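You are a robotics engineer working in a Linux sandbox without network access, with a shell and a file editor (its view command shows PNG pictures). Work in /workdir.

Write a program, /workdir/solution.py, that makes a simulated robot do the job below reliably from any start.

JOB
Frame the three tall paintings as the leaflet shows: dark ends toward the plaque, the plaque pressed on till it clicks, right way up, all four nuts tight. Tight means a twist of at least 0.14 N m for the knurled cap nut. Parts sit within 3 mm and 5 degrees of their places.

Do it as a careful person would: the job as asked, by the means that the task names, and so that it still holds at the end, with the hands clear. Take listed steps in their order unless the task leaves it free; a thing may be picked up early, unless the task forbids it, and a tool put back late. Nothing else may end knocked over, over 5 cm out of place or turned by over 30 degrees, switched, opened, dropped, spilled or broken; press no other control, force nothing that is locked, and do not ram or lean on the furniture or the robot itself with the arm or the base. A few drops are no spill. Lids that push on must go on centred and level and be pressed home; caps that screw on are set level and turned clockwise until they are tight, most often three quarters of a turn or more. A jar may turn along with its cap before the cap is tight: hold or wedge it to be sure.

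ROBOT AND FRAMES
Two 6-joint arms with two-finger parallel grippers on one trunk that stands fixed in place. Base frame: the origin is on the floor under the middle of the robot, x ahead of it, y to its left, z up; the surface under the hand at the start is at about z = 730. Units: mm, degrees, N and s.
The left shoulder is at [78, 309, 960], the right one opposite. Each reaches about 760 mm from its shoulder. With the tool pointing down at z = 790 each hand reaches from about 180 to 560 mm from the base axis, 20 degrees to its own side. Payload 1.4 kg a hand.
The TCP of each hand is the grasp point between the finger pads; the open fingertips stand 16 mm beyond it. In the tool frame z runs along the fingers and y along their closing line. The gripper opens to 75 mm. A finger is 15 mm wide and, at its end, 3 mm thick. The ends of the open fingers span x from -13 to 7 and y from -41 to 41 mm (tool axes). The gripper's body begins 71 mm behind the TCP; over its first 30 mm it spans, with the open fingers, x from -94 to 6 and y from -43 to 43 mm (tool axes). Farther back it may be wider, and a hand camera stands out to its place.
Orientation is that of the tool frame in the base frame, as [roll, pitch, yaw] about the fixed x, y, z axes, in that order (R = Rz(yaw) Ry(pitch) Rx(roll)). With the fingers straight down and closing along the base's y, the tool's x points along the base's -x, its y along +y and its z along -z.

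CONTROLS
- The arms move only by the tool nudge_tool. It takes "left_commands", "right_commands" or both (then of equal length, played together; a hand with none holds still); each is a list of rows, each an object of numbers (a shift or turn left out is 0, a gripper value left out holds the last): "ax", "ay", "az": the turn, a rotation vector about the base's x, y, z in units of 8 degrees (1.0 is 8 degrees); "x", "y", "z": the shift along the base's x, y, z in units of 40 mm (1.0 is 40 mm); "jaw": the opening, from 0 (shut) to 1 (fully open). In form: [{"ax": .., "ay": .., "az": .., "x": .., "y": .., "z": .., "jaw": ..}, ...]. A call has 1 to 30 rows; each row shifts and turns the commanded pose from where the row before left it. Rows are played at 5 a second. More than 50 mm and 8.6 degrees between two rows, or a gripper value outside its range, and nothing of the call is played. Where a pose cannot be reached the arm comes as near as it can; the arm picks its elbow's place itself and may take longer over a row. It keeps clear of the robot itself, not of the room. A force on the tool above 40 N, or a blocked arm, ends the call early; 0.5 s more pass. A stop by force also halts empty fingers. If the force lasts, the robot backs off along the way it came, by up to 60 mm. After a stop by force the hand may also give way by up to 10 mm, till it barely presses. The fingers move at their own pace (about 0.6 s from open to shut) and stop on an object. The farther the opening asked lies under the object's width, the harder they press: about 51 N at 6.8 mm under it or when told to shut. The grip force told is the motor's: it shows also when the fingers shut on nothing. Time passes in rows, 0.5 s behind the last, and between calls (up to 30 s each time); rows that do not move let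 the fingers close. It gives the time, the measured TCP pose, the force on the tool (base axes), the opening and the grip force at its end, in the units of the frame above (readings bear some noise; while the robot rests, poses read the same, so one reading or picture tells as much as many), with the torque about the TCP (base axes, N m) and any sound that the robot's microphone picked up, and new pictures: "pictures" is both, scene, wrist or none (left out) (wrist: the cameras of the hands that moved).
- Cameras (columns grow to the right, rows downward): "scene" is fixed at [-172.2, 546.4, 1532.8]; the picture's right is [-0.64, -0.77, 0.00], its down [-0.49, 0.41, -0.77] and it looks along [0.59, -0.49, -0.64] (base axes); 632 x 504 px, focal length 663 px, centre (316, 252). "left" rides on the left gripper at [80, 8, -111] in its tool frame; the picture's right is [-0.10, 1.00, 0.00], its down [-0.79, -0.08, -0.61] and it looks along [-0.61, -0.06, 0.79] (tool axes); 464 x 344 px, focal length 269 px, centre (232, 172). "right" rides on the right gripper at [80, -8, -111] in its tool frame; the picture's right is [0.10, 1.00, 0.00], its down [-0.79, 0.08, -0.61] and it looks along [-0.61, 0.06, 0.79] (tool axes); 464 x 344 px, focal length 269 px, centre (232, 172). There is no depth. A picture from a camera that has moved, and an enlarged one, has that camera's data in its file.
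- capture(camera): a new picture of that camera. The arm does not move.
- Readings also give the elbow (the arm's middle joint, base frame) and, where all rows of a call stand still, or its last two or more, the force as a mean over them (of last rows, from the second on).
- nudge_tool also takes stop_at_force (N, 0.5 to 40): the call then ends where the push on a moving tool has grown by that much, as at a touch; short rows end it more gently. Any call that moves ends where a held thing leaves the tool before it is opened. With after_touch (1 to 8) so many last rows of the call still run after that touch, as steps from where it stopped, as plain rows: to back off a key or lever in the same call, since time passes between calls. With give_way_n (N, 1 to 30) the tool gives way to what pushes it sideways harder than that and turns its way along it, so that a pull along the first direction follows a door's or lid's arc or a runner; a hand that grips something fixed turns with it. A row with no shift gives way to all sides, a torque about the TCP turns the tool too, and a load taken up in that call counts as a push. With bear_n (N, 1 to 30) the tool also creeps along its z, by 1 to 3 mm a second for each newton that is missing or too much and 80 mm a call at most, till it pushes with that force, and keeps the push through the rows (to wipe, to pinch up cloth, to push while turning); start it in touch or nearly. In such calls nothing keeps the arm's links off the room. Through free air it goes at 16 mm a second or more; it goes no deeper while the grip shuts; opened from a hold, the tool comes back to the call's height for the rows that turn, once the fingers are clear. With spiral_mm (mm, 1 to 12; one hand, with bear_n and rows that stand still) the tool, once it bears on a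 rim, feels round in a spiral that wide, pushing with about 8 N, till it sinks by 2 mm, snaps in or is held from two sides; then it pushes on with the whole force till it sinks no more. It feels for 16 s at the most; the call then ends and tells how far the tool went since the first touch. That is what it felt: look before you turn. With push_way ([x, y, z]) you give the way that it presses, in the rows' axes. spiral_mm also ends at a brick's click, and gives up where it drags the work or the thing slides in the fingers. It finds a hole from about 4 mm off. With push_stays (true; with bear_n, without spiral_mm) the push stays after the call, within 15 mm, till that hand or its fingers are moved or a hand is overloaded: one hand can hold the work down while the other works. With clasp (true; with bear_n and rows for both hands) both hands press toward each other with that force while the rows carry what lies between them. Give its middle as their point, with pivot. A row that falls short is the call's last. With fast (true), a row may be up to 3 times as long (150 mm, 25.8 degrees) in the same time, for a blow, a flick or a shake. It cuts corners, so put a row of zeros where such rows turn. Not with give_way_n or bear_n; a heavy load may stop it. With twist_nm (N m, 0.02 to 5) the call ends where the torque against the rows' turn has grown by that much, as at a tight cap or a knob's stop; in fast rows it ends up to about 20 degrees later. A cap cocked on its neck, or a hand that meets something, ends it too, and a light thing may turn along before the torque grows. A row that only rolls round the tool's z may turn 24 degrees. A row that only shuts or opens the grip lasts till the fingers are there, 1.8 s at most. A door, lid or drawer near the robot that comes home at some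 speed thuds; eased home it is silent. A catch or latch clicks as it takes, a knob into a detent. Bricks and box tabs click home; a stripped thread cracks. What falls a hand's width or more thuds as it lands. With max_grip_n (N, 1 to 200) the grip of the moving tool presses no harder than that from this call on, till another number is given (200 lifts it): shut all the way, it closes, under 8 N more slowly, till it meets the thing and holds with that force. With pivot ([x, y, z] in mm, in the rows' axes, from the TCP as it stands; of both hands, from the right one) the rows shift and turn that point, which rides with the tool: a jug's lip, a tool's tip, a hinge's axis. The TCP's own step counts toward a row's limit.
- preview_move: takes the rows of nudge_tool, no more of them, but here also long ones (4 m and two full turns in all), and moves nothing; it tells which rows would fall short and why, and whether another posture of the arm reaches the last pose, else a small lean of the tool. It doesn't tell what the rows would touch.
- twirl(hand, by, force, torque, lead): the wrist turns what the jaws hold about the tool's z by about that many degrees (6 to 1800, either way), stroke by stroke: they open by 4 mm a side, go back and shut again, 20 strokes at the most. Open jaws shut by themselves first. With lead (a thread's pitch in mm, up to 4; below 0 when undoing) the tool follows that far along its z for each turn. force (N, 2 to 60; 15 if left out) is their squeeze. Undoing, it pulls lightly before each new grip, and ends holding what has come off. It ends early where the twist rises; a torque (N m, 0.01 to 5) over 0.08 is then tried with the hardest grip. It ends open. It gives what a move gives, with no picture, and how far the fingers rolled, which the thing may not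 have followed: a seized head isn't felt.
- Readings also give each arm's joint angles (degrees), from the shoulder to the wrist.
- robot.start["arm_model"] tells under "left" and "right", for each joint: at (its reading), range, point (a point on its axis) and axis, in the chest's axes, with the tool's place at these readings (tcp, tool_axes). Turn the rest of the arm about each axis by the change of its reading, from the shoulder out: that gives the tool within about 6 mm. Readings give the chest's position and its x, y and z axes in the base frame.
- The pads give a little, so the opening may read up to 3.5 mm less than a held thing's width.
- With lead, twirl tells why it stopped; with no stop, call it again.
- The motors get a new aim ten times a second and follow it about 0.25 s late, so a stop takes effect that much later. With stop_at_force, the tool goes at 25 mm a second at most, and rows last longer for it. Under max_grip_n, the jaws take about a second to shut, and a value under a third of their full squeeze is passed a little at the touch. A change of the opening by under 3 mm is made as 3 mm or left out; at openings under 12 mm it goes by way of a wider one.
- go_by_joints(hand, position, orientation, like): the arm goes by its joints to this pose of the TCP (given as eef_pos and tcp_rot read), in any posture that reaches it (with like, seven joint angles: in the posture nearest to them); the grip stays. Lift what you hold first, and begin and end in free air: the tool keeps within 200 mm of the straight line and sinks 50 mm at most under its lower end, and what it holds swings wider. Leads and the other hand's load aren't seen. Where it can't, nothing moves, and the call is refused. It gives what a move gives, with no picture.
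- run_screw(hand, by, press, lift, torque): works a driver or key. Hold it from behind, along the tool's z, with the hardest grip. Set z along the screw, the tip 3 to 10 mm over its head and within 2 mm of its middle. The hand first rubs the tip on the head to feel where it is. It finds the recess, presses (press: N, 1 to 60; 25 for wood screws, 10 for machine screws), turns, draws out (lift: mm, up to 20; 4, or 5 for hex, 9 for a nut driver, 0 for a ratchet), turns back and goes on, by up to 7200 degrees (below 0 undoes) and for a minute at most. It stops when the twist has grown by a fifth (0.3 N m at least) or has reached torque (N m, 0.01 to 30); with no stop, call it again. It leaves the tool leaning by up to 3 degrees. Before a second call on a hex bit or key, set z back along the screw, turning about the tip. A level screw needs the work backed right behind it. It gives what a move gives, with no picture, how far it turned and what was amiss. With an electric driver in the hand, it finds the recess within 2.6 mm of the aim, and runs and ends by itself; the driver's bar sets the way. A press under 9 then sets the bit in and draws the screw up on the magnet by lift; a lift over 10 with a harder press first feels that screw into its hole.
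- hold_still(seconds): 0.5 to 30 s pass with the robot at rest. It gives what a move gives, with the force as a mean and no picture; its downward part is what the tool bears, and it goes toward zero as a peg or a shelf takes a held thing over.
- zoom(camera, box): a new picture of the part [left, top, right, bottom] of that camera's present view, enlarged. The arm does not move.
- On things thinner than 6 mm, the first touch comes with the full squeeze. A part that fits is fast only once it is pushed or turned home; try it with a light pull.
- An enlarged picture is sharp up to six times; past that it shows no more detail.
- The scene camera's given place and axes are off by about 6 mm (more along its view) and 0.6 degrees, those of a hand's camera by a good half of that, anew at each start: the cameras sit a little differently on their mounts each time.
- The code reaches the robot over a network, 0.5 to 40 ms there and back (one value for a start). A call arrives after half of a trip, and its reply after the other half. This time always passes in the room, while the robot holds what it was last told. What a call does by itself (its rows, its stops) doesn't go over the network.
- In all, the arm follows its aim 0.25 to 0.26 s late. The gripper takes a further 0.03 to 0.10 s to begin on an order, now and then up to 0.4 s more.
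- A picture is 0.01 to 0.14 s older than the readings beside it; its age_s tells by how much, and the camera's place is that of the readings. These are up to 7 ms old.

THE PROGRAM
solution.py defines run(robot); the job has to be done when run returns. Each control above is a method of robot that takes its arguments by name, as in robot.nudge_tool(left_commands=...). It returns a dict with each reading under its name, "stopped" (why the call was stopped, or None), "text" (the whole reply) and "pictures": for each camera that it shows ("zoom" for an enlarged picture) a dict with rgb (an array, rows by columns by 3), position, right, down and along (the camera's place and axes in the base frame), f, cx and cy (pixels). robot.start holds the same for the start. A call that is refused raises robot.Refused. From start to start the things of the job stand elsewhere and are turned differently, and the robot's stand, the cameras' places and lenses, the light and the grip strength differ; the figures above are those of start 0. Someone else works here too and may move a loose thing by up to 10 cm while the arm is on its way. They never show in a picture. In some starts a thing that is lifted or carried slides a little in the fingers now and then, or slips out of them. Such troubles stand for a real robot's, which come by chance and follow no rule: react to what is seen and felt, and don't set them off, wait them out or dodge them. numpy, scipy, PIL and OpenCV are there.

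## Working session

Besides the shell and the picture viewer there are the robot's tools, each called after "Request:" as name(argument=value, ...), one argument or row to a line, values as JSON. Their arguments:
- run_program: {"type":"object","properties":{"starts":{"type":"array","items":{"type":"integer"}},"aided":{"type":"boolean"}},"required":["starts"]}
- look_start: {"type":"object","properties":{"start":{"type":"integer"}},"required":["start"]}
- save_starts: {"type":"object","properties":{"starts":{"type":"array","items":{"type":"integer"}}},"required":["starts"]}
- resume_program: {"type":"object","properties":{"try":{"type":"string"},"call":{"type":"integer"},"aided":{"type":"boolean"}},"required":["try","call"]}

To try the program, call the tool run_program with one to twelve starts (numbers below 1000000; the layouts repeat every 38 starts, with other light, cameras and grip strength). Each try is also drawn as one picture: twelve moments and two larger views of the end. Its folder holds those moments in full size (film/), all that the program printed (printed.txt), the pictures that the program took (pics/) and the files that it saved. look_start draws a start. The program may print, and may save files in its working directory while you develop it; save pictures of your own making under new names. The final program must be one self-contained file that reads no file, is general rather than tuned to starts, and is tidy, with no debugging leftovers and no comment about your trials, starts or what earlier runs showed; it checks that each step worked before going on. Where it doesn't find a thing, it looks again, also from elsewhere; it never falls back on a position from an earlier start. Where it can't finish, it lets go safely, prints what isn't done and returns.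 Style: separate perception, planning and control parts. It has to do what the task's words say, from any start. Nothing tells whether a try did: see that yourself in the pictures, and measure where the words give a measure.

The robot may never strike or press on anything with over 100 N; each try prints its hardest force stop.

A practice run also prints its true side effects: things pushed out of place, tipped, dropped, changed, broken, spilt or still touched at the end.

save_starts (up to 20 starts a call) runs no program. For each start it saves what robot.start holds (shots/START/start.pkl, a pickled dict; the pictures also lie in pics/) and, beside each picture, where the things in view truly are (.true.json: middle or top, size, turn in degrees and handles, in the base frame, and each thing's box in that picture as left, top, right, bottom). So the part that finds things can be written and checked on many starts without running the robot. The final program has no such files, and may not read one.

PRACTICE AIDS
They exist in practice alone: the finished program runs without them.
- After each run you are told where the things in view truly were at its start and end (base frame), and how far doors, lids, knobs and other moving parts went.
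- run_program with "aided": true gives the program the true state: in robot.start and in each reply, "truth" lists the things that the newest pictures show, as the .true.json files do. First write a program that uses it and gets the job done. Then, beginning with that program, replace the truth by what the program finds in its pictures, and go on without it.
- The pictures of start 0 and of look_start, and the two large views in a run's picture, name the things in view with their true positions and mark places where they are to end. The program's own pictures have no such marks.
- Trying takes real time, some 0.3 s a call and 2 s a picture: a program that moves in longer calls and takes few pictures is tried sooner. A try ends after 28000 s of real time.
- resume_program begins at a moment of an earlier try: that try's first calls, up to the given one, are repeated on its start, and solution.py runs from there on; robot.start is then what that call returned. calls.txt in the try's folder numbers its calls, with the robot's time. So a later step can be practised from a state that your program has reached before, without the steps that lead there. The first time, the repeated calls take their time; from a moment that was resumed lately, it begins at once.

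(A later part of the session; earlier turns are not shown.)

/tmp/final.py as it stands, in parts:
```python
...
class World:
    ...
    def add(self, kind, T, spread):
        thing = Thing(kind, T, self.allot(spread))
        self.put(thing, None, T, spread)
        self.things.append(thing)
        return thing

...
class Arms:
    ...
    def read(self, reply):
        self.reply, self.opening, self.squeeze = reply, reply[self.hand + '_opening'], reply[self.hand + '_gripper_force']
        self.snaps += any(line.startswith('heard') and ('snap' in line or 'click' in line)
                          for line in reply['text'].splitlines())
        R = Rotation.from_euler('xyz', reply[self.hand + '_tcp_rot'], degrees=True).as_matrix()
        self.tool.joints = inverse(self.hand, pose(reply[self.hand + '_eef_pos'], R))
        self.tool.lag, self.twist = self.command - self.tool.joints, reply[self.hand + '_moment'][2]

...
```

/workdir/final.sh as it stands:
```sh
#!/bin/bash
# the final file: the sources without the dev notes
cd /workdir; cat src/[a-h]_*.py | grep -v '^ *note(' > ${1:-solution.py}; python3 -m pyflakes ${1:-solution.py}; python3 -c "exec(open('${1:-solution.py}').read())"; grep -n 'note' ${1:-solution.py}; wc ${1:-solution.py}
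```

```bash
cd /workdir && ./final.sh final_try.py && sed -n 1,400p final_try.py
```

```text
  2459  15140 121614 final_try.py
import contextlib
import copy
import functools
import itertools
from collections import Counter
from typing import NamedTuple

import cv2
import numpy as np
from scipy.linalg import block_diag
from scipy.spatial.distance import cdist
from scipy.spatial.transform import Rotation

# ======================================================================
# Geometry helpers. Poses are 4x4 matrices; lengths in mm, angles in degrees.
# ======================================================================

EX, EY, EZ = np.eye(3)


def unit(v):
    return np.asarray(v, float) / np.linalg.norm(v)


def grid(*axes):
    return np.array(list(itertools.product(*axes)), float)


def wrap(angle, period=360.0):
    return (angle + period / 2) % period - period / 2


def rot(vector):
    """Rotation matrix of a rotation vector."""
    return cv2.Rodrigues(np.radians(np.asarray(vector, float)))[0]


def rotvec(R):
    return Rotation.from_matrix(R).as_rotvec(degrees=True)


def pose(p=(0, 0, 0), R=None):
    T = np.eye(4)
    T[:3, 3] = p
    if R is not None:
        T[:3, :3] = R
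    return T


def flat_pose(x, y, z, yaw=0.0):
    return pose((x, y, z), rot(EZ * yaw))


def inv(T):
    return pose(-T[:3, :3].T @ T[:3, 3], T[:3, :3].T)


def apply(T, points):
    return np.asarray(points, float) @ T[:3, :3].T + T[:3, 3]


def moved(T, step):
    """T shifted by step[:3] and turned about its own origin by step[3:], in the outer axes."""
    return pose(T[:3, 3] + step[:3], rot(step[3:]) @ T[:3, :3])


def step_between(A, B):
    """The step for which moved(A, step) is B."""
    return np.r_[B[:3, 3] - A[:3, 3], rotvec(B[:3, :3] @ A[:3, :3].T)]


def shifted(T, shift):
    return pose(T[:3, 3] + shift, T[:3, :3])


def raised(T, height):
    return shifted(T, EZ * height)


def swung(T, centre, turn):
    """T turned about the upright line through centre."""
    return pose(centre, rot(EZ * turn)) @ shifted(T, -centre)


def yaw_of(T):
    return np.degrees(np.arctan2(T[1, 0], T[0, 0]))


def tilt_of(T):
    return np.degrees(np.arccos(np.clip(T[2, 2], -1, 1)))


# ======================================================================
# Arm kinematics. Joint 1 and joint 6 count anticlockwise seen from above for both arms.
# ======================================================================

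BASES = {'left': np.array([60.0, 300.0, 960.0]), 'right': np.array([60.0, -300.0, 960.0])}
SHOULDER_OUT, UPPER_ARM, WRIST_DROP = 20.0, 264.0, 74.0
FOREARM, FOREARM_BEND = np.hypot(245.0, 60.0), np.degrees(np.arctan2(60.0, 245.0))
WRIST_IN_TOOL = np.array([-44.0, 0.0, -166.3])
TOOL_DOWN = np.diag([-1.0, 1.0, -1.0])
JOINT_LOW = np.array([-100.0, -40.0, 22.0, -84.0, -80.0, -115.0])
JOINT_HIGH = np.array([100.0, 110.0, 170.0, 84.0, 80.0, 115.0])


def joint_axes(hand, q):
    """A point on each joint's axis, the axes, and the TCP's orientation."""
    upper, fore, last = np.radians([q[1], q[1] + q[2] - FOREARM_BEND, q[1] + q[2] + q[3]])
    links = [(0, 0, 0), (SHOULDER_OUT, 0, 0)]
    links += [(length * np.sin(a), 0, length * np.cos(a))
              for length, a in ((UPPER_ARM, upper), (FOREARM, fore), (WRIST_DROP, last))]
    swing = rot(EZ * q[0])
    pitched = swing @ rot(EY * (q[1] + q[2] + q[3] - 180))
    rolled = pitched @ rot(EX * q[4])
    points = BASES[hand] + np.cumsum(links + [(0, 0, 0)], axis=0) @ swing.T
    axes = np.array([EZ, swing[:, 1], swing[:, 1], swing[:, 1], pitched[:, 0], rolled[:, 2]])
    return points, axes, rolled @ rot(EZ * q[5]) @ TOOL_DOWN


def forward(hand, q):
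    """Pose of the TCP at the joint angles q."""
    points, _, R = joint_axes(hand, q)
    return pose(points[5] - R @ WRIST_IN_TOOL, R)


def inverse(hand, T):
    """Joint angles for the TCP pose T (elbow up); beyond the arm's length, those of the stretched arm."""
    w = apply(T, WRIST_IN_TOOL) - BASES[hand]
    swing = np.degrees(np.arctan2(w[1], w[0]))
    M = rot(EZ * -swing) @ T[:3, :3] @ TOOL_DOWN
    side = np.degrees(np.arcsin(np.clip(-M[1, 2], -1, 1)))
    last = np.degrees(np.arctan2(M[0, 2], M[2, 2])) + 180
    spin = np.degrees(np.arctan2(M[1, 0], M[1, 1]))
    r = np.hypot(w[0], w[1]) - SHOULDER_OUT - WRIST_DROP * np.sin(np.radians(last))
    z = w[2] - WRIST_DROP * np.cos(np.radians(last))
    c = np.clip((r * r + z * z - UPPER_ARM ** 2 - FOREARM ** 2) / (2 * UPPER_ARM * FOREARM), -1, 0.9925)
    bend = np.arccos(c)
    upper = np.degrees(np.arctan2(r, z) - np.arctan2(FOREARM * np.sin(bend), UPPER_ARM + FOREARM * c))
    elbow = np.degrees(bend) + FOREARM_BEND
    return np.array([swing, upper, elbow, last - upper - elbow, side, spin])


def jacobian(hand, q):
    """The TCP's step for one degree of each joint, in columns."""
    points, axes, R = joint_axes(hand, q)
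    return np.c_[np.radians(np.cross(axes, points[5] - R @ WRIST_IN_TOOL - points)), axes].T

# ======================================================================
# Shapes of the parts. Each part's origin is the middle of its underside, x along its length.
# ======================================================================


class Shape:
    """Convex solids, which hide what lies behind them, and the edges that show in a picture."""

    def __init__(self, size):
        self.size = np.array(size, float)
        self.normals, self.offsets = np.zeros((0, 8, 3)), np.zeros((0, 8))
        self.points, self.tangents = np.zeros((0, 3)), np.zeros((0, 3))
        self.turned, self.domes = [], []

    def solid(self, normals, offsets):
        order = np.arange(8) % len(offsets)
        self.normals = np.concatenate([self.normals, [np.asarray(normals, float)[order]]])
        self.offsets = np.concatenate([self.offsets, [np.asarray(offsets, float)[order]]])

    def box(self, low, high):
        self.solid(np.r_[np.eye(3), -np.eye(3)], np.r_[high, -np.array(low)])

    def line(self, a, b, spacing):
        a, b = np.array(a, float), np.array(b, float)
        n = max(1, round(np.linalg.norm(b - a) / spacing))
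        self.points = np.r_[self.points, a + np.outer((np.arange(n) + 0.5) / n, b - a)]
        self.tangents = np.r_[self.tangents, np.tile(unit(b - a), (n, 1))]

    def loop(self, corners, spacing):
        for a, b in zip(corners, np.roll(corners, -1, axis=0)):
            self.line(a, b, spacing)

    def ring(self, x, y, z, radius, n=10):
        a = np.arange(n) * 2 * np.pi / n
        self.points = np.r_[self.points, np.c_[x + radius * np.cos(a), y + radius * np.sin(a), np.full(n, z)]]
        self.tangents = np.r_[self.tangents, np.c_[-np.sin(a), np.cos(a), np.zeros(n)]]

    def prism(self, outline, width, spacing):
        """Edges of an outline in x and z that is drawn out along y."""
        for y in (-width / 2, width / 2):
            self.loop([(x, y, z) for x, z in outline], spacing)
        for x, z in outline:
            self.line((x, -width / 2, z), (x, width / 2, z), min(spacing, 4))

    def block(self, length, width, height, spacing):
        self.box((-length / 2, -width / 2, 0), (length / 2, width / 2, height))
        self.prism([(-length / 2, 0), (length / 2, 0), (length / 2, height), (-length / 2, height)], width, spacing)

    def post(self, x, y, low, high, radius, levels=0):
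        """An upright cylinder; its two sides show at so many levels."""
        a = np.arange(6) * np.pi / 3
        normals = np.r_[np.c_[np.cos(a), np.sin(a), np.zeros(6)], [EZ, -EZ]]
        self.solid(normals, np.r_[normals[:6] @ (x, y, 0) + 0.87 * radius, high, -low])
        self.turned += [(x, y, low + (high - low) * (i + 0.5) / levels, radius) for i in range(levels)]

    def dome(self, z, radius, height):
        self.domes.append((EZ * z, np.array([radius, radius, height])))
        for share in (0.45, 0.7, 0.9):
            self.post(0, 0, z - 1, z + share * height, radius * np.sqrt(1 - share ** 2))

    def attach(self, other, T):
        """Adds the solids and edges of another, upright shape that stands at T."""
        normals = other.normals @ T[:3, :3].T
        self.normals, self.offsets = np.r_[self.normals, normals], np.r_[self.offsets, other.offsets + normals @ T[:3, 3]]
        self.points = np.r_[self.points, apply(T, other.points)]
        self.tangents = np.r_[self.tangents, other.tangents @ T[:3, :3].T]
        self.turned += [(*apply(T, np.array(point)), radius) for *point, radius in other.turned]
        self.domes += [(apply(T, centre), radii) for centre, radii in other.domes]

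    def edges(self, eye):
        """Edge points and their directions as seen from eye (in the shape's frame), hidden ones included."""
        points, tangents = [self.points], [self.tangents]
        x, y, z, radius = np.reshape(self.turned, (-1, 4)).T
        c = radius / np.maximum(np.hypot(eye[0] - x, eye[1] - y), 1e-6)
        for side in (-1, 1):
            a = np.arctan2(eye[1] - y, eye[0] - x) + side * np.arccos(np.minimum(c, 1))
            points.append(np.c_[x + radius * np.cos(a), y + radius * np.sin(a), z][c < 1])
            tangents.append(np.tile(EZ, (len(points[-1]), 1)))
        for centre, radii in self.domes:
            u = unit(np.cross(eye - centre, EZ) + 1e-9)
            v = np.cross(u, unit((eye - centre) / radii))
            a = np.linspace(0.25, np.pi - 0.25, 12)[:, None]
            points.append(centre + radii * (u * np.cos(a) + v * np.sin(a)))
            tangents.append(radii / radii[0] * (v * np.cos(a) - u * np.sin(a)))
        return np.concatenate(points), np.concatenate(tangents)

    def hides(self, points, eye, grow=-0.25):
        """Which points (in the shape's frame) have one of the solids between them and eye."""
        normals = self.normals.reshape(-1, 3)
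        gap = (self.offsets.ravel() + grow - points @ normals.T).reshape(len(points), -1, 8)
        rate = ((eye - points) @ normals.T).reshape(gap.shape)
        rate[np.abs(rate) < 1e-9] = 1e-9
        t = gap / rate
        enter = np.where(rate < 0, t, 0).max(axis=2)
        leave = np.where(rate > 0, t, 1).min(axis=2)
        return (np.maximum(enter, 0) < leave).any(axis=1)

    def distance(self, points):
        """How far the nearest of the points (in the shape's frame) lies outside the solids, at least."""
        beyond = points @ self.normals.reshape(-1, 3).T - self.offsets.ravel()
        return beyond.reshape(len(points), -1, 8).max(axis=2).min()

    def corners(self):
        return grid((-0.5, 0.5), (-0.5, 0.5), (0, 1)) * self.size


TABLE_Z, TRAY_TOP, BOARD_TOP, PAINTING_TOP = 730.0, 8.0, 10.0, 33.0
COLUMNS, PEG_ROWS, PEG_TOP = (-64, 0, 64), (-25, 45), 20.0
PLAQUE_Y, PIN_TOP = -66.0, 17.0
STUD_X, STUD_Y, STUD_TOP = 110.0, 90.0, 44.0
NUT_SEAT, THREAD_LENGTH, PITCH = 34.8, 5.6, 1.0


def board_shape():
    shape = Shape((238, 198, BOARD_TOP))
    shape.box((-119, -99, 0), (119, 99, BOARD_TOP))
    shape.prism([(-119, 2), (119, 2), (119, BOARD_TOP), (-119, BOARD_TOP)], 198, 6)
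    for x, y in itertools.product(COLUMNS, PEG_ROWS):
        shape.post(x, y, BOARD_TOP, PEG_TOP - 1, 3.0, 3)
        shape.ring(x, y, PEG_TOP - 0.5, 2.6, 8)
    for x, y in itertools.product((-STUD_X, STUD_X), (-STUD_Y, STUD_Y)):
        shape.post(x, y, BOARD_TOP, STUD_TOP - 10, 2.75, 6)
        shape.post(x, y, STUD_TOP - 10, STUD_TOP - 1, 2.75, 6)
        shape.ring(x, y, STUD_TOP - 0.5, 2.4, 10)
    for x in (-20, 20):
        shape.post(x, PLAQUE_Y, BOARD_TOP, PIN_TOP - 1.5, 2.4, 2)
    for a, b in ((28.3, 5.6), (29.7, 7.0)):
        shape.loop([(x, PLAQUE_Y + y, BOARD_TOP) for x, y in ((-a, -b), (a, -b), (a, b), (-a, b))], 6)
    return shape


def block_shape(size, spacing, holes=()):
    shape = Shape(size)
    shape.block(*size, spacing)
    for x in holes:
        shape.ring(x, 0, size[2], 3.45, 12)
    return shape


def plaque_shape():
    """What shows of the plaque's top is its bright face, inside the bevel."""
    shape = block_shape((60, 16, 14), 3)
    top = shape.points[:, 2] == 14
    shape.points[top, :2] = np.clip(shape.points[top, :2], (-29.15, -7.15), (29.15, 7.15))
    return shape


def rail_shape(length, tabs_low):
    shape = Shape((length, 18, 24))
    end, lap = length / 2, length / 2 - 18.5
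    full, cut = (0, 24) if tabs_low else (24, 0)
    shape.box((-lap, -9, 0), (lap, 9, 24))
    shape.box((-end, -9, min(full, 12)), (end, 9, max(full, 12)))
    half = [(end, full), (end, 12), (lap, 12), (lap, cut)]
    shape.prism(half + [(-x, z) for x, z in half[::-1]], 18, 5)
    for x in (9 - end, end - 9):
        shape.ring(x, 0, max(full, 12), 3.85, 12)
        shape.ring(x, 0, min(full, 12), 3.85, 12)
    return shape


def nut_shape():
    shape = Shape((19, 19, 16))
    shape.post(0, 0, 0, 11, 9.4, 5)
    shape.dome(11, 8.7, 5)
    shape.ring(0, 0, 0.1, 9.4, 24)
    shape.ring(0, 0, 0.2, 3.2, 12)
    shape.ring(0, 0, 10.9, 9.4, 24)
    return shape


PAINTING = block_shape((120, 50, 16), 4)
SHAPES = {'board': board_shape(), 'cleat': block_shape((106, 36, 14), 4, (-35, 35)),
          'orange painting': PAINTING, 'pink painting': PAINTING, 'blue painting': PAINTING,
          'plaque': plaque_shape(), 'long rail': rail_shape(238, True),
          'short rail': rail_shape(198, False), 'nut': nut_shape()}

# The hand, in its tool frame. A finger's sections: height over the tip, back edge, outer and inner face.
FINGER_TIP, FINGER_FRONT, FULL_OPENING = 16.0, 6.0, 75.0
FINGER_SECTIONS = np.array([(0, -8.5, 3.2, 0.5), (28, -36.5, 8.2, 1.2), (50, -58.5, 17.5, 2.2), (68, -94.0, 24.0, 2.2),
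                            (88, -94.0, 26.0, 2.2)])
PAD = pose((-2, 0, 10))
PALM = grid((-94, 6), (-45, 45), (-64, -101))
HAND_BULK = np.r_[grid(np.linspace(-94, 6, 9), np.linspace(-43, 43, 8), [-71]),
                  grid(np.linspace(-94, 6, 9), (-50, 50), (-101, -150)),
                  grid((66, 78, 90, 102), (-20, -7, 7, 20), (-100, -134)), [(-44, 0, -240)]]


def finger_sections(opening):
    """For each of the two fingers, the corners of its sections."""
    return np.array([[[(x, side * (opening / 2 + y), FINGER_TIP - up) for x in (back, FINGER_FRONT) for y in faces]
                      for up, back, *faces in FINGER_SECTIONS] for side in (-1, 1)])


@functools.lru_cache(maxsize=64)
def finger_points(opening):
    """Points all over the two fingers."""
    points = []
    for up in (0, 3, 6, 10, 14, 19, 25, 32, 40, 50, 60, 68):
        back, thick = (np.interp(up, FINGER_SECTIONS[:, 0], FINGER_SECTIONS[:, k]) for k in (1, 2))
        across = np.array([-thick, 0, opening, opening + thick]) - opening / 2
        points.append(grid(np.linspace(back, FINGER_FRONT, 4 + up // 6), across, [FINGER_TIP - up]))
    return np.concatenate(points)


def open_hand_shape(hand):
    """The outline of the open hand as its own camera sees it."""
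    shape = Shape((100, 120, 90))
    shape.box((-94, -43, -101), (-90, 43, -95))
    outline = [(6, 59.8, -45.5), (6, 45.7, -11.5), (6, 40.7, 15.8), (6, 38.0, 15.8), (-8.5, 38.4, 15.8), (-48.5, 41.2, -23.5)]
    for side in (-1, 1):
        corners = np.array(outline) * (1, side, 1)
        for a, b in zip(corners, corners[1:]):
            shape.line(a, b, 2)
    side = 1 if hand == 'left' else -1
    shape.line((6, 5 * side, -64), (6, 22 * side, -64), 2)
    return shape


def camera_in_tool(hand):
    side = 1 if hand == 'left' else -1
    R = rot(EZ * 5.6 * side) @ rot(EY * -37.7) @ rot(EZ * 90)
    return pose(rot(EZ * 5.6 * side) @ (80.8, -0.4 * side, -110.7), R)


# ======================================================================
# Perception: fitting a shape's edges to pictures
# ======================================================================


class View:
    """A wrist picture with the arm's state when it was taken. World.aim gives it its camera pose, T."""

    def __init__(self, hand, picture, joints, lag, opening, mount):
        self.hand, self.joints, self.lag, self.opening = hand, joints, lag, opening
        self.rgb = np.asarray(picture['rgb'], np.float32)
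        self.f, self.centre = picture['f'], np.array([picture['cx'], picture['cy']]) - 0.5
        self.size = np.array(self.rgb.shape[1::-1])
        self.mask_hand(mount)

    def mask_hand(self, mount):
        """Marks what the hand hides, given the camera's pose on it."""
        self.T, self.clear = mount, np.ones(self.rgb.shape[:2], np.uint8)
        fingers = finger_sections(self.opening)
        for piece in [PALM] + [finger[k:k + 2].reshape(-1, 3) for finger in fingers for k in range(len(finger) - 1)]:
            cv2.fillConvexPoly(self.clear, cv2.convexHull(self.project(piece)[0].round().astype(np.int32)), 0)
        self.clear = cv2.erode(self.clear, np.ones((int(self.f / 70) | 1,) * 2))

    def project(self, points):
        c = (points - self.T[:3, 3]) @ self.T[:3, :3]
        return self.centre + self.f * c[..., :2] / np.maximum(c[..., 2:], 1.0), c[..., 2]
    def shows(self, points):
python3.13: No module named pyflakes
```

```bash
cd /workdir && cat > unused.py <<'E'
import ast,sys,re,collections
src=open(sys.argv[1]).read(); t=ast.parse(src)
names=collections.Counter()
for n in ast.walk(t):
    if isinstance(n,ast.Name) and isinstance(n.ctx,ast.Load): names[n.id]+=1
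    if isinstance(n,ast.Attribute) and isinstance(n.ctx,ast.Load): names[n.attr]+=1
for n in ast.walk(t):
    if isinstance(n,(ast.FunctionDef,ast.ClassDef)) and not names[n.name] and not n.name.startswith('__'): print('unused def',n.name,n.lineno)
    if isinstance(n,(ast.Import,ast.ImportFrom)):
        for a in n.names:
            if not names[(a.asname or a.name)]: print('unused import',a.name,n.lineno)
    if isinstance(n,ast.Attribute) and isinstance(n.ctx,ast.Store) and not names[n.attr]: print('unused attr',n.attr,n.lineno)
for n in t.body:
    if isinstance(n,ast.Assign):
        for x in ast.walk(n):
            if isinstance(x,ast.Name) and isinstance(x.ctx,ast.Store) and not names[x.id]: print('unused global',x.id,x.lineno)
for f in ast.walk(t):
    if isinstance(f,ast.FunctionDef):
        loads={n.id for n in ast.walk(f) if isinstance(n,ast.Name) and isinstance(n.ctx,ast.Load)}
        for n in ast.walk(f):
            if isinstance(n,ast.Name) and isinstance(n.ctx,ast.Store) and n.id not in loads and n.id!='_': print('unused local',f.name,n.id,n.lineno)
        for a in f.args.args:
            if a.arg not in loads and a.arg not in('self','_'): print('unused arg',f.name,a.arg,f.lineno)
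import builtins
defined=set(dir(builtins))
for n in ast.walk(t):
    if isinstance(n,ast.Name) and isinstance(n.ctx,ast.Store): defined.add(n.id)
    if isinstance(n,(ast.FunctionDef,ast.ClassDef)): defined.add(n.name)
    if isinstance(n,ast.arg): defined.add(n.arg)
    if isinstance(n,(ast.Import,ast.ImportFrom)):
        for a in n.names: defined.add((a.asname or a.name).split('.')[0])
    if isinstance(n,ast.ExceptHandler) and n.name: defined.add(n.name)
for n in ast.walk(t):
    if isinstance(n,ast.Name) and n.id not in defined: print('UNDEFINED',n.id,n.lineno)
E
python3 unused.py final_try.py; grep -n 'print(' final_try.py; awk 'length>150' final_try.py | wc -l
```

```text
unused local absorb tally 765
unused local absorb tally 767
839:def footprint(shape, T, grow=0.0):
866:        best[footprint(Shape((length, width, 1)), flat_pose(*found[-1][1:3], 0, yaws[cell]), 4)] = 0
1024:                likeness *= np.any([footprint(thing.shape, thing.T, 15) for thing in world.things if thing.kind != 'nut'], axis=0)
1027:                    likeness[footprint(thing.shape, thing.T, 1)] = 0
1035:            cells = footprint(SHAPES[kind], T, -2)
1048:    covered = np.any([footprint(thing.shape, thing.T, 8) for thing in world.things], axis=0)
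1062:    beside = footprint(*world.fixtures['green tray'], 120) | footprint(*world.fixtures['yellow tray'], 120)
1341:    cells = {name: footprint(*body) for name, body in world.fixtures.items()}
1344:    taken = [footprint(shape, T, 0) for shape, T in world.bodies(thing) + keep_out] + [cells['leaflet']]
2327:                print('Trying again:', setback)
2459:    print('Not done: ' + '; '.join(faults) if faults else 'The triptych is framed.')
0
```

```bash
cd /workdir && sed -n 755,775p final_try.py; cat src/h_job.py | sed -n 1,340p
```

```text
        return fit

    def absorb(self, views, things, **options):
        """Observes the things in all views. Returns for each thing how many of its edge points matched and showed."""
        present = [(tool, tool.joints, tool.lag) for tool in self.tools.values()]
        tallies, joints = np.zeros((len(things), 2)), None
        for view in views:
            if view.joints is not joints:
                self.enter(view)
            joints = view.joints
            for tally, thing in zip(tallies, things):
                fit = self.observe(view, thing, **options)
                tally += fit.match * fit.count, fit.count
        for tool, joints, lag in present:
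            tool.joints, tool.lag = joints, lag
        return tallies


# ======================================================================
# Perception: finding things by colour and size on a map of the table
# ======================================================================


# ======================================================================
# Looking about: where to point the cameras, and what to conclude
# ======================================================================

# Points on the right half of the table that the survey looks at, with the hand's yaw and lean; the left half mirrors them.
SURVEY = [(330, -430, -20, -15), (520, -430, -10, 0), (520, -220, 5, 0), (330, -220, 10, -15), (350, -20, 30, -10),
          (500, 0, 30, 0), (440, 0, 85, -20), (450, -130, 85, -20), (460, -260, 85, -20), (460, -380, 80, -20),
          (440, -490, 70, -20)]


class Lookout:
    def __init__(self, world, arms):
        self.world, self.arms = world, arms

    def survey(self, shift=0):
        views = []
        for hand in sorted(BASES, key=lambda hand: hand != self.arms.hand):
            side = 1 if hand == 'right' else -1
            self.arms.use(hand)
            for x, y, yaw, lean in SURVEY:
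                T = vantage(self.world, hand, np.array([x + shift, y * side, TABLE_Z + 15]), yaw * side, lean, 290)
                if T is not None:
                    self.arms.travel(T, opening=FULL_OPENING)
                    views.append(self.arms.look())
        return views

    def calibrate(self, views):
        """Learns the cameras' places and colour casts and the arms' errors. Returns whether the board was there for it."""
        world = self.world
        own = {hand: [view for view in views if view.hand == hand] for hand in BASES}
        for hand in BASES:
            world.fit_mount(own[hand])
        if find_board(world, views):
            world.casts = {hand: colour_cast([world.aim(view) for view in own[hand]], world.board) for hand in BASES}
        return bool(world.casts)

    def take_stock(self):
        """Finds the board, the parts and what stands around them. Returns whether there is a board to work on."""
        world, views = self.world, []
        for shift in (0, 50, -40):
            views += self.survey(shift)
            if (world.casts or self.calibrate(views)) and find_fixtures(world, views):
                for _ in range(2):
                    find_parts(world, views, lacking(world))
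                find_fixtures(world, views)
                if not lacking(world):
                    break
        for thing in world.loose_parts():
            feel_ground(world, thing)
        return world.table is not None

    def look_at(self, point, distance, turn=0):
        """A view of a point, with the working hand if that is near enough, else with the other; or None."""
        def remoteness(hand):
            return np.linalg.norm(point[:2] - BASES[hand][:2]) - 150 * (hand == self.arms.hand)

        for hand in sorted(BASES, key=remoteness):
            x, y, _ = point - BASES[hand]
            T = vantage(self.world, hand, point, np.degrees(np.arctan2(y, x)) + turn, 0, distance)
            if T is not None:
                self.arms.use(hand)
                self.arms.travel(T, opening=FULL_OPENING)
                return self.arms.look()
        return None

    def pictures(self, thing, view=None):
        """A view from where the hand is and, of a small thing, an enlarged one."""
        view = view or self.arms.look()
        return [view] + ([self.arms.close_up(view, thing.middle, 2.2)] if thing.shape.size[0] < 70 else [])

    def watch(self, thing, views=None):
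        """Observes a thing, the board with its parts and what is near the hand. Returns the thing's match."""
        world, assembly = self.world, self.world.assembly()
        shown = assembly + [other for other in world.things if other not in assembly
                            and (other is thing or np.linalg.norm(other.middle - self.arms.tool.T[:3, 3]) < 150)]
        for other in shown:
            world.loosen(other, other.slack() * 0.04 ** 2)
        tallies = world.absorb(views or self.pictures(thing), shown, restless=True)
        tallies[0] = tallies[:len(assembly)].sum(0)
        return match_of(tallies[shown.index(thing)])

    def track(self, thing, views=None):
        """Observes a thing that must show, and looks farther afield if it doesn't match. Returns whether it is seen."""
        views = views or self.pictures(thing)
        for widen in (0, 5):
            self.world.loosen(thing, thing.slack() * widen)
            if (self.watch(thing, views) or 0) > least_match(thing.kind):
                return True
        return False

    def examine(self, thing):
        """Looks from close by, and from several sides if need be, how a loose part lies. Returns whether it is there."""
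        world, views = self.world, []
        least, thing.sought = least_match(thing.kind) + 0.1 * (not thing.sought), False
        for turn in (0, 60, -60, 30, -30):
            view = self.look_at(thing.middle, 170 + thing.shape.size[0] / 3, turn)
            if view is None:
                continue
            pictures = self.pictures(thing, view)
            self.watch(thing, pictures)
            if thing.kind != 'nut':
                relocate(world, views + pictures[-1:], thing)
            views, others = [world.aim(view) for view in views + pictures[-1:]], world.bodies(thing)
            known = agreement(views, thing.kind, thing.T, others)
            match, T = identify(views, thing.kind, (*thing.middle[:2], yaw_of(thing.T)), others, lowest(thing.kind, thing.T) - TABLE_Z)
            note('examine', thing.kind, thing.middle, tilt_of(thing.T), len(views), known, match, tilt_of(T), T[:3, 3])
            plain = tilt_of(thing.T) < 5 and known > max(match - 0.02, least + 0.05)
            if len(views) < (1 + (thing.kind == 'nut') if plain else 3):
                continue
            if max(known, match) < least:
                return False
            if match > known + 0.02:
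                refit(world, views, thing, T)
            if orient(world, views, thing):
                feel_ground(world, thing)
                return not any(other.fitted and buried(thing, other) for other in world.things)
        return False

    def look_around(self, point):
        spots = [(0, 0, 0), (-70, 0, 0), (0, 90, 50), (70, 0, 0), (0, -90, -50)]
        views = [self.look_at(np.array([point[0] + x, point[1] + y, TABLE_Z + 15]), 270, turn) for x, y, turn in spots]
        return [view for view in views if view]

    def keep_board(self):
        """Makes sure of the board's place, and searches for it if it has been moved."""
        board = self.world.board
        view = self.look_at(board.middle, 290)
        if view and self.track(board, [view]):
            return
        note('board lost')
        if not (find_board(self.world, self.look_around(board.middle)) or find_board(self.world, self.survey())):
            raise Setback("the board can't be found")

    def search(self, kind, near=None):
        """Looks for a loose part around a point, then everywhere. Returns whether it was found."""
        world, count = self.world, len(self.world.things)
        for wide in (False, True) if near is not None else (True,):
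            if wide:
                views, area = self.survey(np.random.uniform(-40, 50)), True
            else:
                views, area = self.look_around(near), np.hypot(MAP_X - near[0], MAP_Y - near[1]) < 190
            find_parts(world, views, [kind], area, (TRAY_TOP / 2, PEG_TOP, PAINTING_TOP))
            if len(world.things) > count:
                world.things[-1].sought = True
                note('found', kind, world.things[-1].middle, tilt_of(world.things[-1].T), wide)
                return True
        return False

    def nut_height(self, nut):
        """How high a nut that the hand hovers over stands above its seat."""
        world = self.world
        world.loosen(nut, nut.doubt((0.1, 0.1, 0.5, 0.3, 0.3, 0)))
        world.loosen(world.board, world.board.slack() * 0.03)
        if (self.watch(nut) or 0) < least_match('nut'):
            world.put(nut, None, nut.T, found_spread('nut'))
            raise Setback("the nut isn't seen on its stud")
        return nut.local[2, 3] - NUT_SEAT

    def doubtful(self):
        """Looks the frame over from three sides. Returns the fitted parts that don't show where they should."""
        parts = self.world.assembly()
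        views = [self.look_at(self.world.board.middle, 270, turn) for turn in (0, 55, -55)]
        tallies = self.world.absorb([view for view in views if view], parts, restless=True)
        note('final', [match_of(tally) for tally in tallies])
        return [part for part, tally in zip(parts, tallies) if tally[1] > 60 and match_of(tally) < 0.25]

    def seated(self, thing, slot):
        """Looks, from here and from aside, whether a part that was let go sits in its slot."""
        self.watch(thing)
        for turn in (50, -50):
            view = self.look_at(thing.middle, 190 + thing.shape.size[0] / 3, turn)
            match = view and self.watch(thing, [view])
            note('seated?', match, offset(self.world, thing, nearest_place(self.world, slot, thing.T)))
            if (match or 0) > least_match(thing.kind) + 0.1 and sits_in(self.world, thing, slot):
                return True
        return False


# ======================================================================
# Handling: taking, setting down and fitting the parts
# ======================================================================


# The squeeze (N) with which nuts are turned, and the twist (N m) beyond that of free turning that shows them tight.
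TURNING_GRIP, TIGHT_TWIST = 36.0, 0.18
# Where a part is aimed at each attempt, in mm: along the fingers' pads, across them, and the swing of its ends.
AIMS = [(0, 0, 0), (0, 0, 0), (0.8, 0, 0), (-0.8, 0, 0), (0, 0.5, 0.4), (0, -0.5, -0.4), (1.4, 0.2, -0.4), (-1.4, -0.2, 0.4)]


class Fitter:
    def __init__(self, world, arms, lookout):
        self.world, self.arms, self.lookout = world, arms, lookout
        self.held, self.grasp, self.origin = None, None, None
        self.caught, self.clicked = False, False

    def follow(self, thing, planned):
        """Looks at a thing that the hand is about to take; if it shows, it must still be where the plan had it."""
        views = self.lookout.pictures(thing)
        match = self.lookout.watch(thing, views)
        if family(thing.kind) == 'rail' and thing.parent is None:
            relocate(self.world, views, thing)
        note('follow', match, step_between(planned, thing.T))
        if match is not None and match < least_match(thing.kind) or np.linalg.norm(thing.T[:3, 3] - planned[:3, 3]) > 8:
            raise Setback(f'the {thing.kind} is no longer where it was')

    def close_on(self, thing, grasp, lift):
        arms, planned = self.arms, thing.T

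        def above(height):
            return raised(levelled(thing) @ grasp.local, height)

        arms.use(grasp.hand)
        arms.travel(above(lift), opening=grasp.opening)
        self.follow(thing, planned)
        arms.glide(above(21))
        gap, along = (grasp.opening - grasp.width) / 2, 1.5 if thing.kind == 'nut' else 3
        for height, tolerances in ((16, (4, gap / 3, 3)), (0, (along, max(gap / 2, 1.5), 1.5))):
            self.follow(thing, planned)
            arms.servo(above(height), pad_gauge(above(height), tolerances))
        self.follow(thing, planned)
        if arms.miss(above(0), pad_gauge(above(0), (along + 3, gap + 1, 4))) > 1:
            raise Setback(f"the fingers didn't get around the {thing.kind}")
        self.pinch(thing, grasp)

    def pinch(self, thing, grasp, squeeze=200):
        self.arms.grip(0, squeeze)
        if not -4.5 < self.arms.opening - grasp.width < 2.5:
            note('grip', self.arms.opening - grasp.width)
            self.arms.grip(grasp.opening)
            raise Setback(f'the fingers missed the {thing.kind}')

    def hold(self, thing, grasp):
        """Takes in that the thing now rides with the hand, squared up between the fingers."""
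        tool, nominal = self.arms.tool, inv(grasp.local)
        step = step_between(nominal, inv(tool.T) @ thing.T) * (1, 0, 1, 0, 1, 0)
        self.world.put(thing, tool, moved(nominal, step), (0.7, 0.25, 0.45, 0.5, 0.7, 0.4), PAD)
        self.held, self.grasp, self.caught = thing, grasp, False

    def pick(self, thing, grasp):
        lift = carry_lift(thing.kind, thing.T)
        thing.tried.append(grasp)
        self.close_on(thing, grasp, lift)
        self.origin = thing.T
        self.hold(thing, grasp)
        self.arms.withdraw(lift)
        self.check_hold()

    def hand_over(self, meeting, grasp):
        """Holds the part still in the air, and has the other hand take it."""
        arms, thing, giver = self.arms, self.held, self.arms.hand
        arms.travel(meeting @ inv(thing.local), thing)
        self.check_hold()
        arms.use(grasp.hand, park=False)
        try:
            self.close_on(thing, grasp, HANDOVER_LIFT)
        except Setback:
            arms.glide(raised(meeting @ grasp.local, HANDOVER_LIFT))
            arms.use(giver)
            raise
        self.hold(thing, grasp)
        arms.use(giver, park=False)
        try:
            arms.grip(45)
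            arms.glide(arms.tool.T @ pose(-BACK_OFF * EZ))
        finally:
            arms.use(grasp.hand)
        self.check_hold()

    def check_hold(self):
        """Looks at the held part, which may have slid in the fingers or out of them."""
        thing = self.held
        if self.arms.opening < self.grasp.width - 6:
            raise Setback(f'the {thing.kind} slipped out of the fingers')
        if not self.lookout.track(thing):
            raise Setback(f"the {thing.kind} doesn't sit well in the fingers")

    def carry(self, goal):
        self.arms.travel(raised(goal, carry_lift(self.held.kind, goal)) @ inv(self.held.local), self.held)

    def release(self):
        """Opens the fingers as far as there is room and lifts the hand."""
        arms, thing = self.arms, self.held
        arms.grip(Scene(self.world, thing).best_opening(arms.tool.T, self.grasp.width)[1])
        self.world.put(thing, None, fallen(thing.kind, thing.T), found_spread(thing.kind))
        self.held = None
        arms.withdraw(carry_lift(thing.kind, thing.T))

    def set_down(self, goal):
        arms, thing = self.arms, self.held
        self.carry(goal)
        self.lookout.watch(thing)
        arms.glide(raised(goal, 9) @ inv(thing.local))
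        T = raised(goal, 3) @ inv(thing.local)
        arms.servo(T, pad_gauge(T, (4, 4, 2)), 2)
        arms.press(lowest(thing.kind, thing.T) - lowest(thing.kind, goal) + 1.5, 0, thing.T)
        note('set down', step_between(goal, thing.T))
        self.release()

    def let_go(self):
        """After a setback: lifts the hand, and puts what it still holds in a free place or back where it came from."""
        arms, thing = self.arms, self.held
        if thing and arms.opening < 5:
            T, self.held = thing.T, None
            self.world.put(thing, None, flat_pose(*T[:2, 3], TABLE_Z + TRAY_TOP / 2, yaw_of(T)), found_spread(thing.kind))
        elif thing and self.caught:
            self.release()
        elif not thing and arms.squeeze > 5:
            arms.grip(arms.opening + 10)
        height = apply(arms.tool.T, finger_points(FULL_OPENING))[:, 2].min() - TABLE_Z - 15 * bool(self.held)
        if height < CARRY_HEIGHT - 5:
            arms.withdraw(max(CARRY_HEIGHT - height, 20))
        if self.held:
            self.put_aside()

    def put_aside(self):
        """Sets the held part down where it came from or, if the hand can't do that, in a free place."""
        world, thing = self.world, self.held
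        grasp = [self.grasp._replace(local=inv(thing.local))]
        leg = Scene(world, thing).best_leg(grasp, [self.origin]) or plan_rest(world, thing, grasp, as_it_lies(thing))
        self.set_down(leg.goal if leg else self.origin)

    def slide_board(self, leg):
        arms, board = self.arms, self.world.board
        self.close_on(board, leg.grasp, 50)
        held = inv(arms.tool.T) @ board.T
        try:
            T = leg.goal @ inv(held)
            arms.glide(T, pace=8)
            arms.glide(shifted(T, (T[:3, 3] - arms.tool.T[:3, 3]) * (1, 1, 0)), pace=8)
        finally:
            arms.grip(FULL_OPENING)
            T = arms.tool.T @ held
            self.world.put(board, None, flat_pose(*T[:2, 3], TABLE_Z, yaw_of(T)), (3, 3, 0.15, 0.05, 0.05, 3))
        arms.withdraw(55)

    def land(self, slot, place, aim, beyond=2.5):
        """Holds the part just over what it goes onto, off by aim, and lowers it that far beyond the first touch."""
        world, arms, thing = self.world, self.arms, self.held
```

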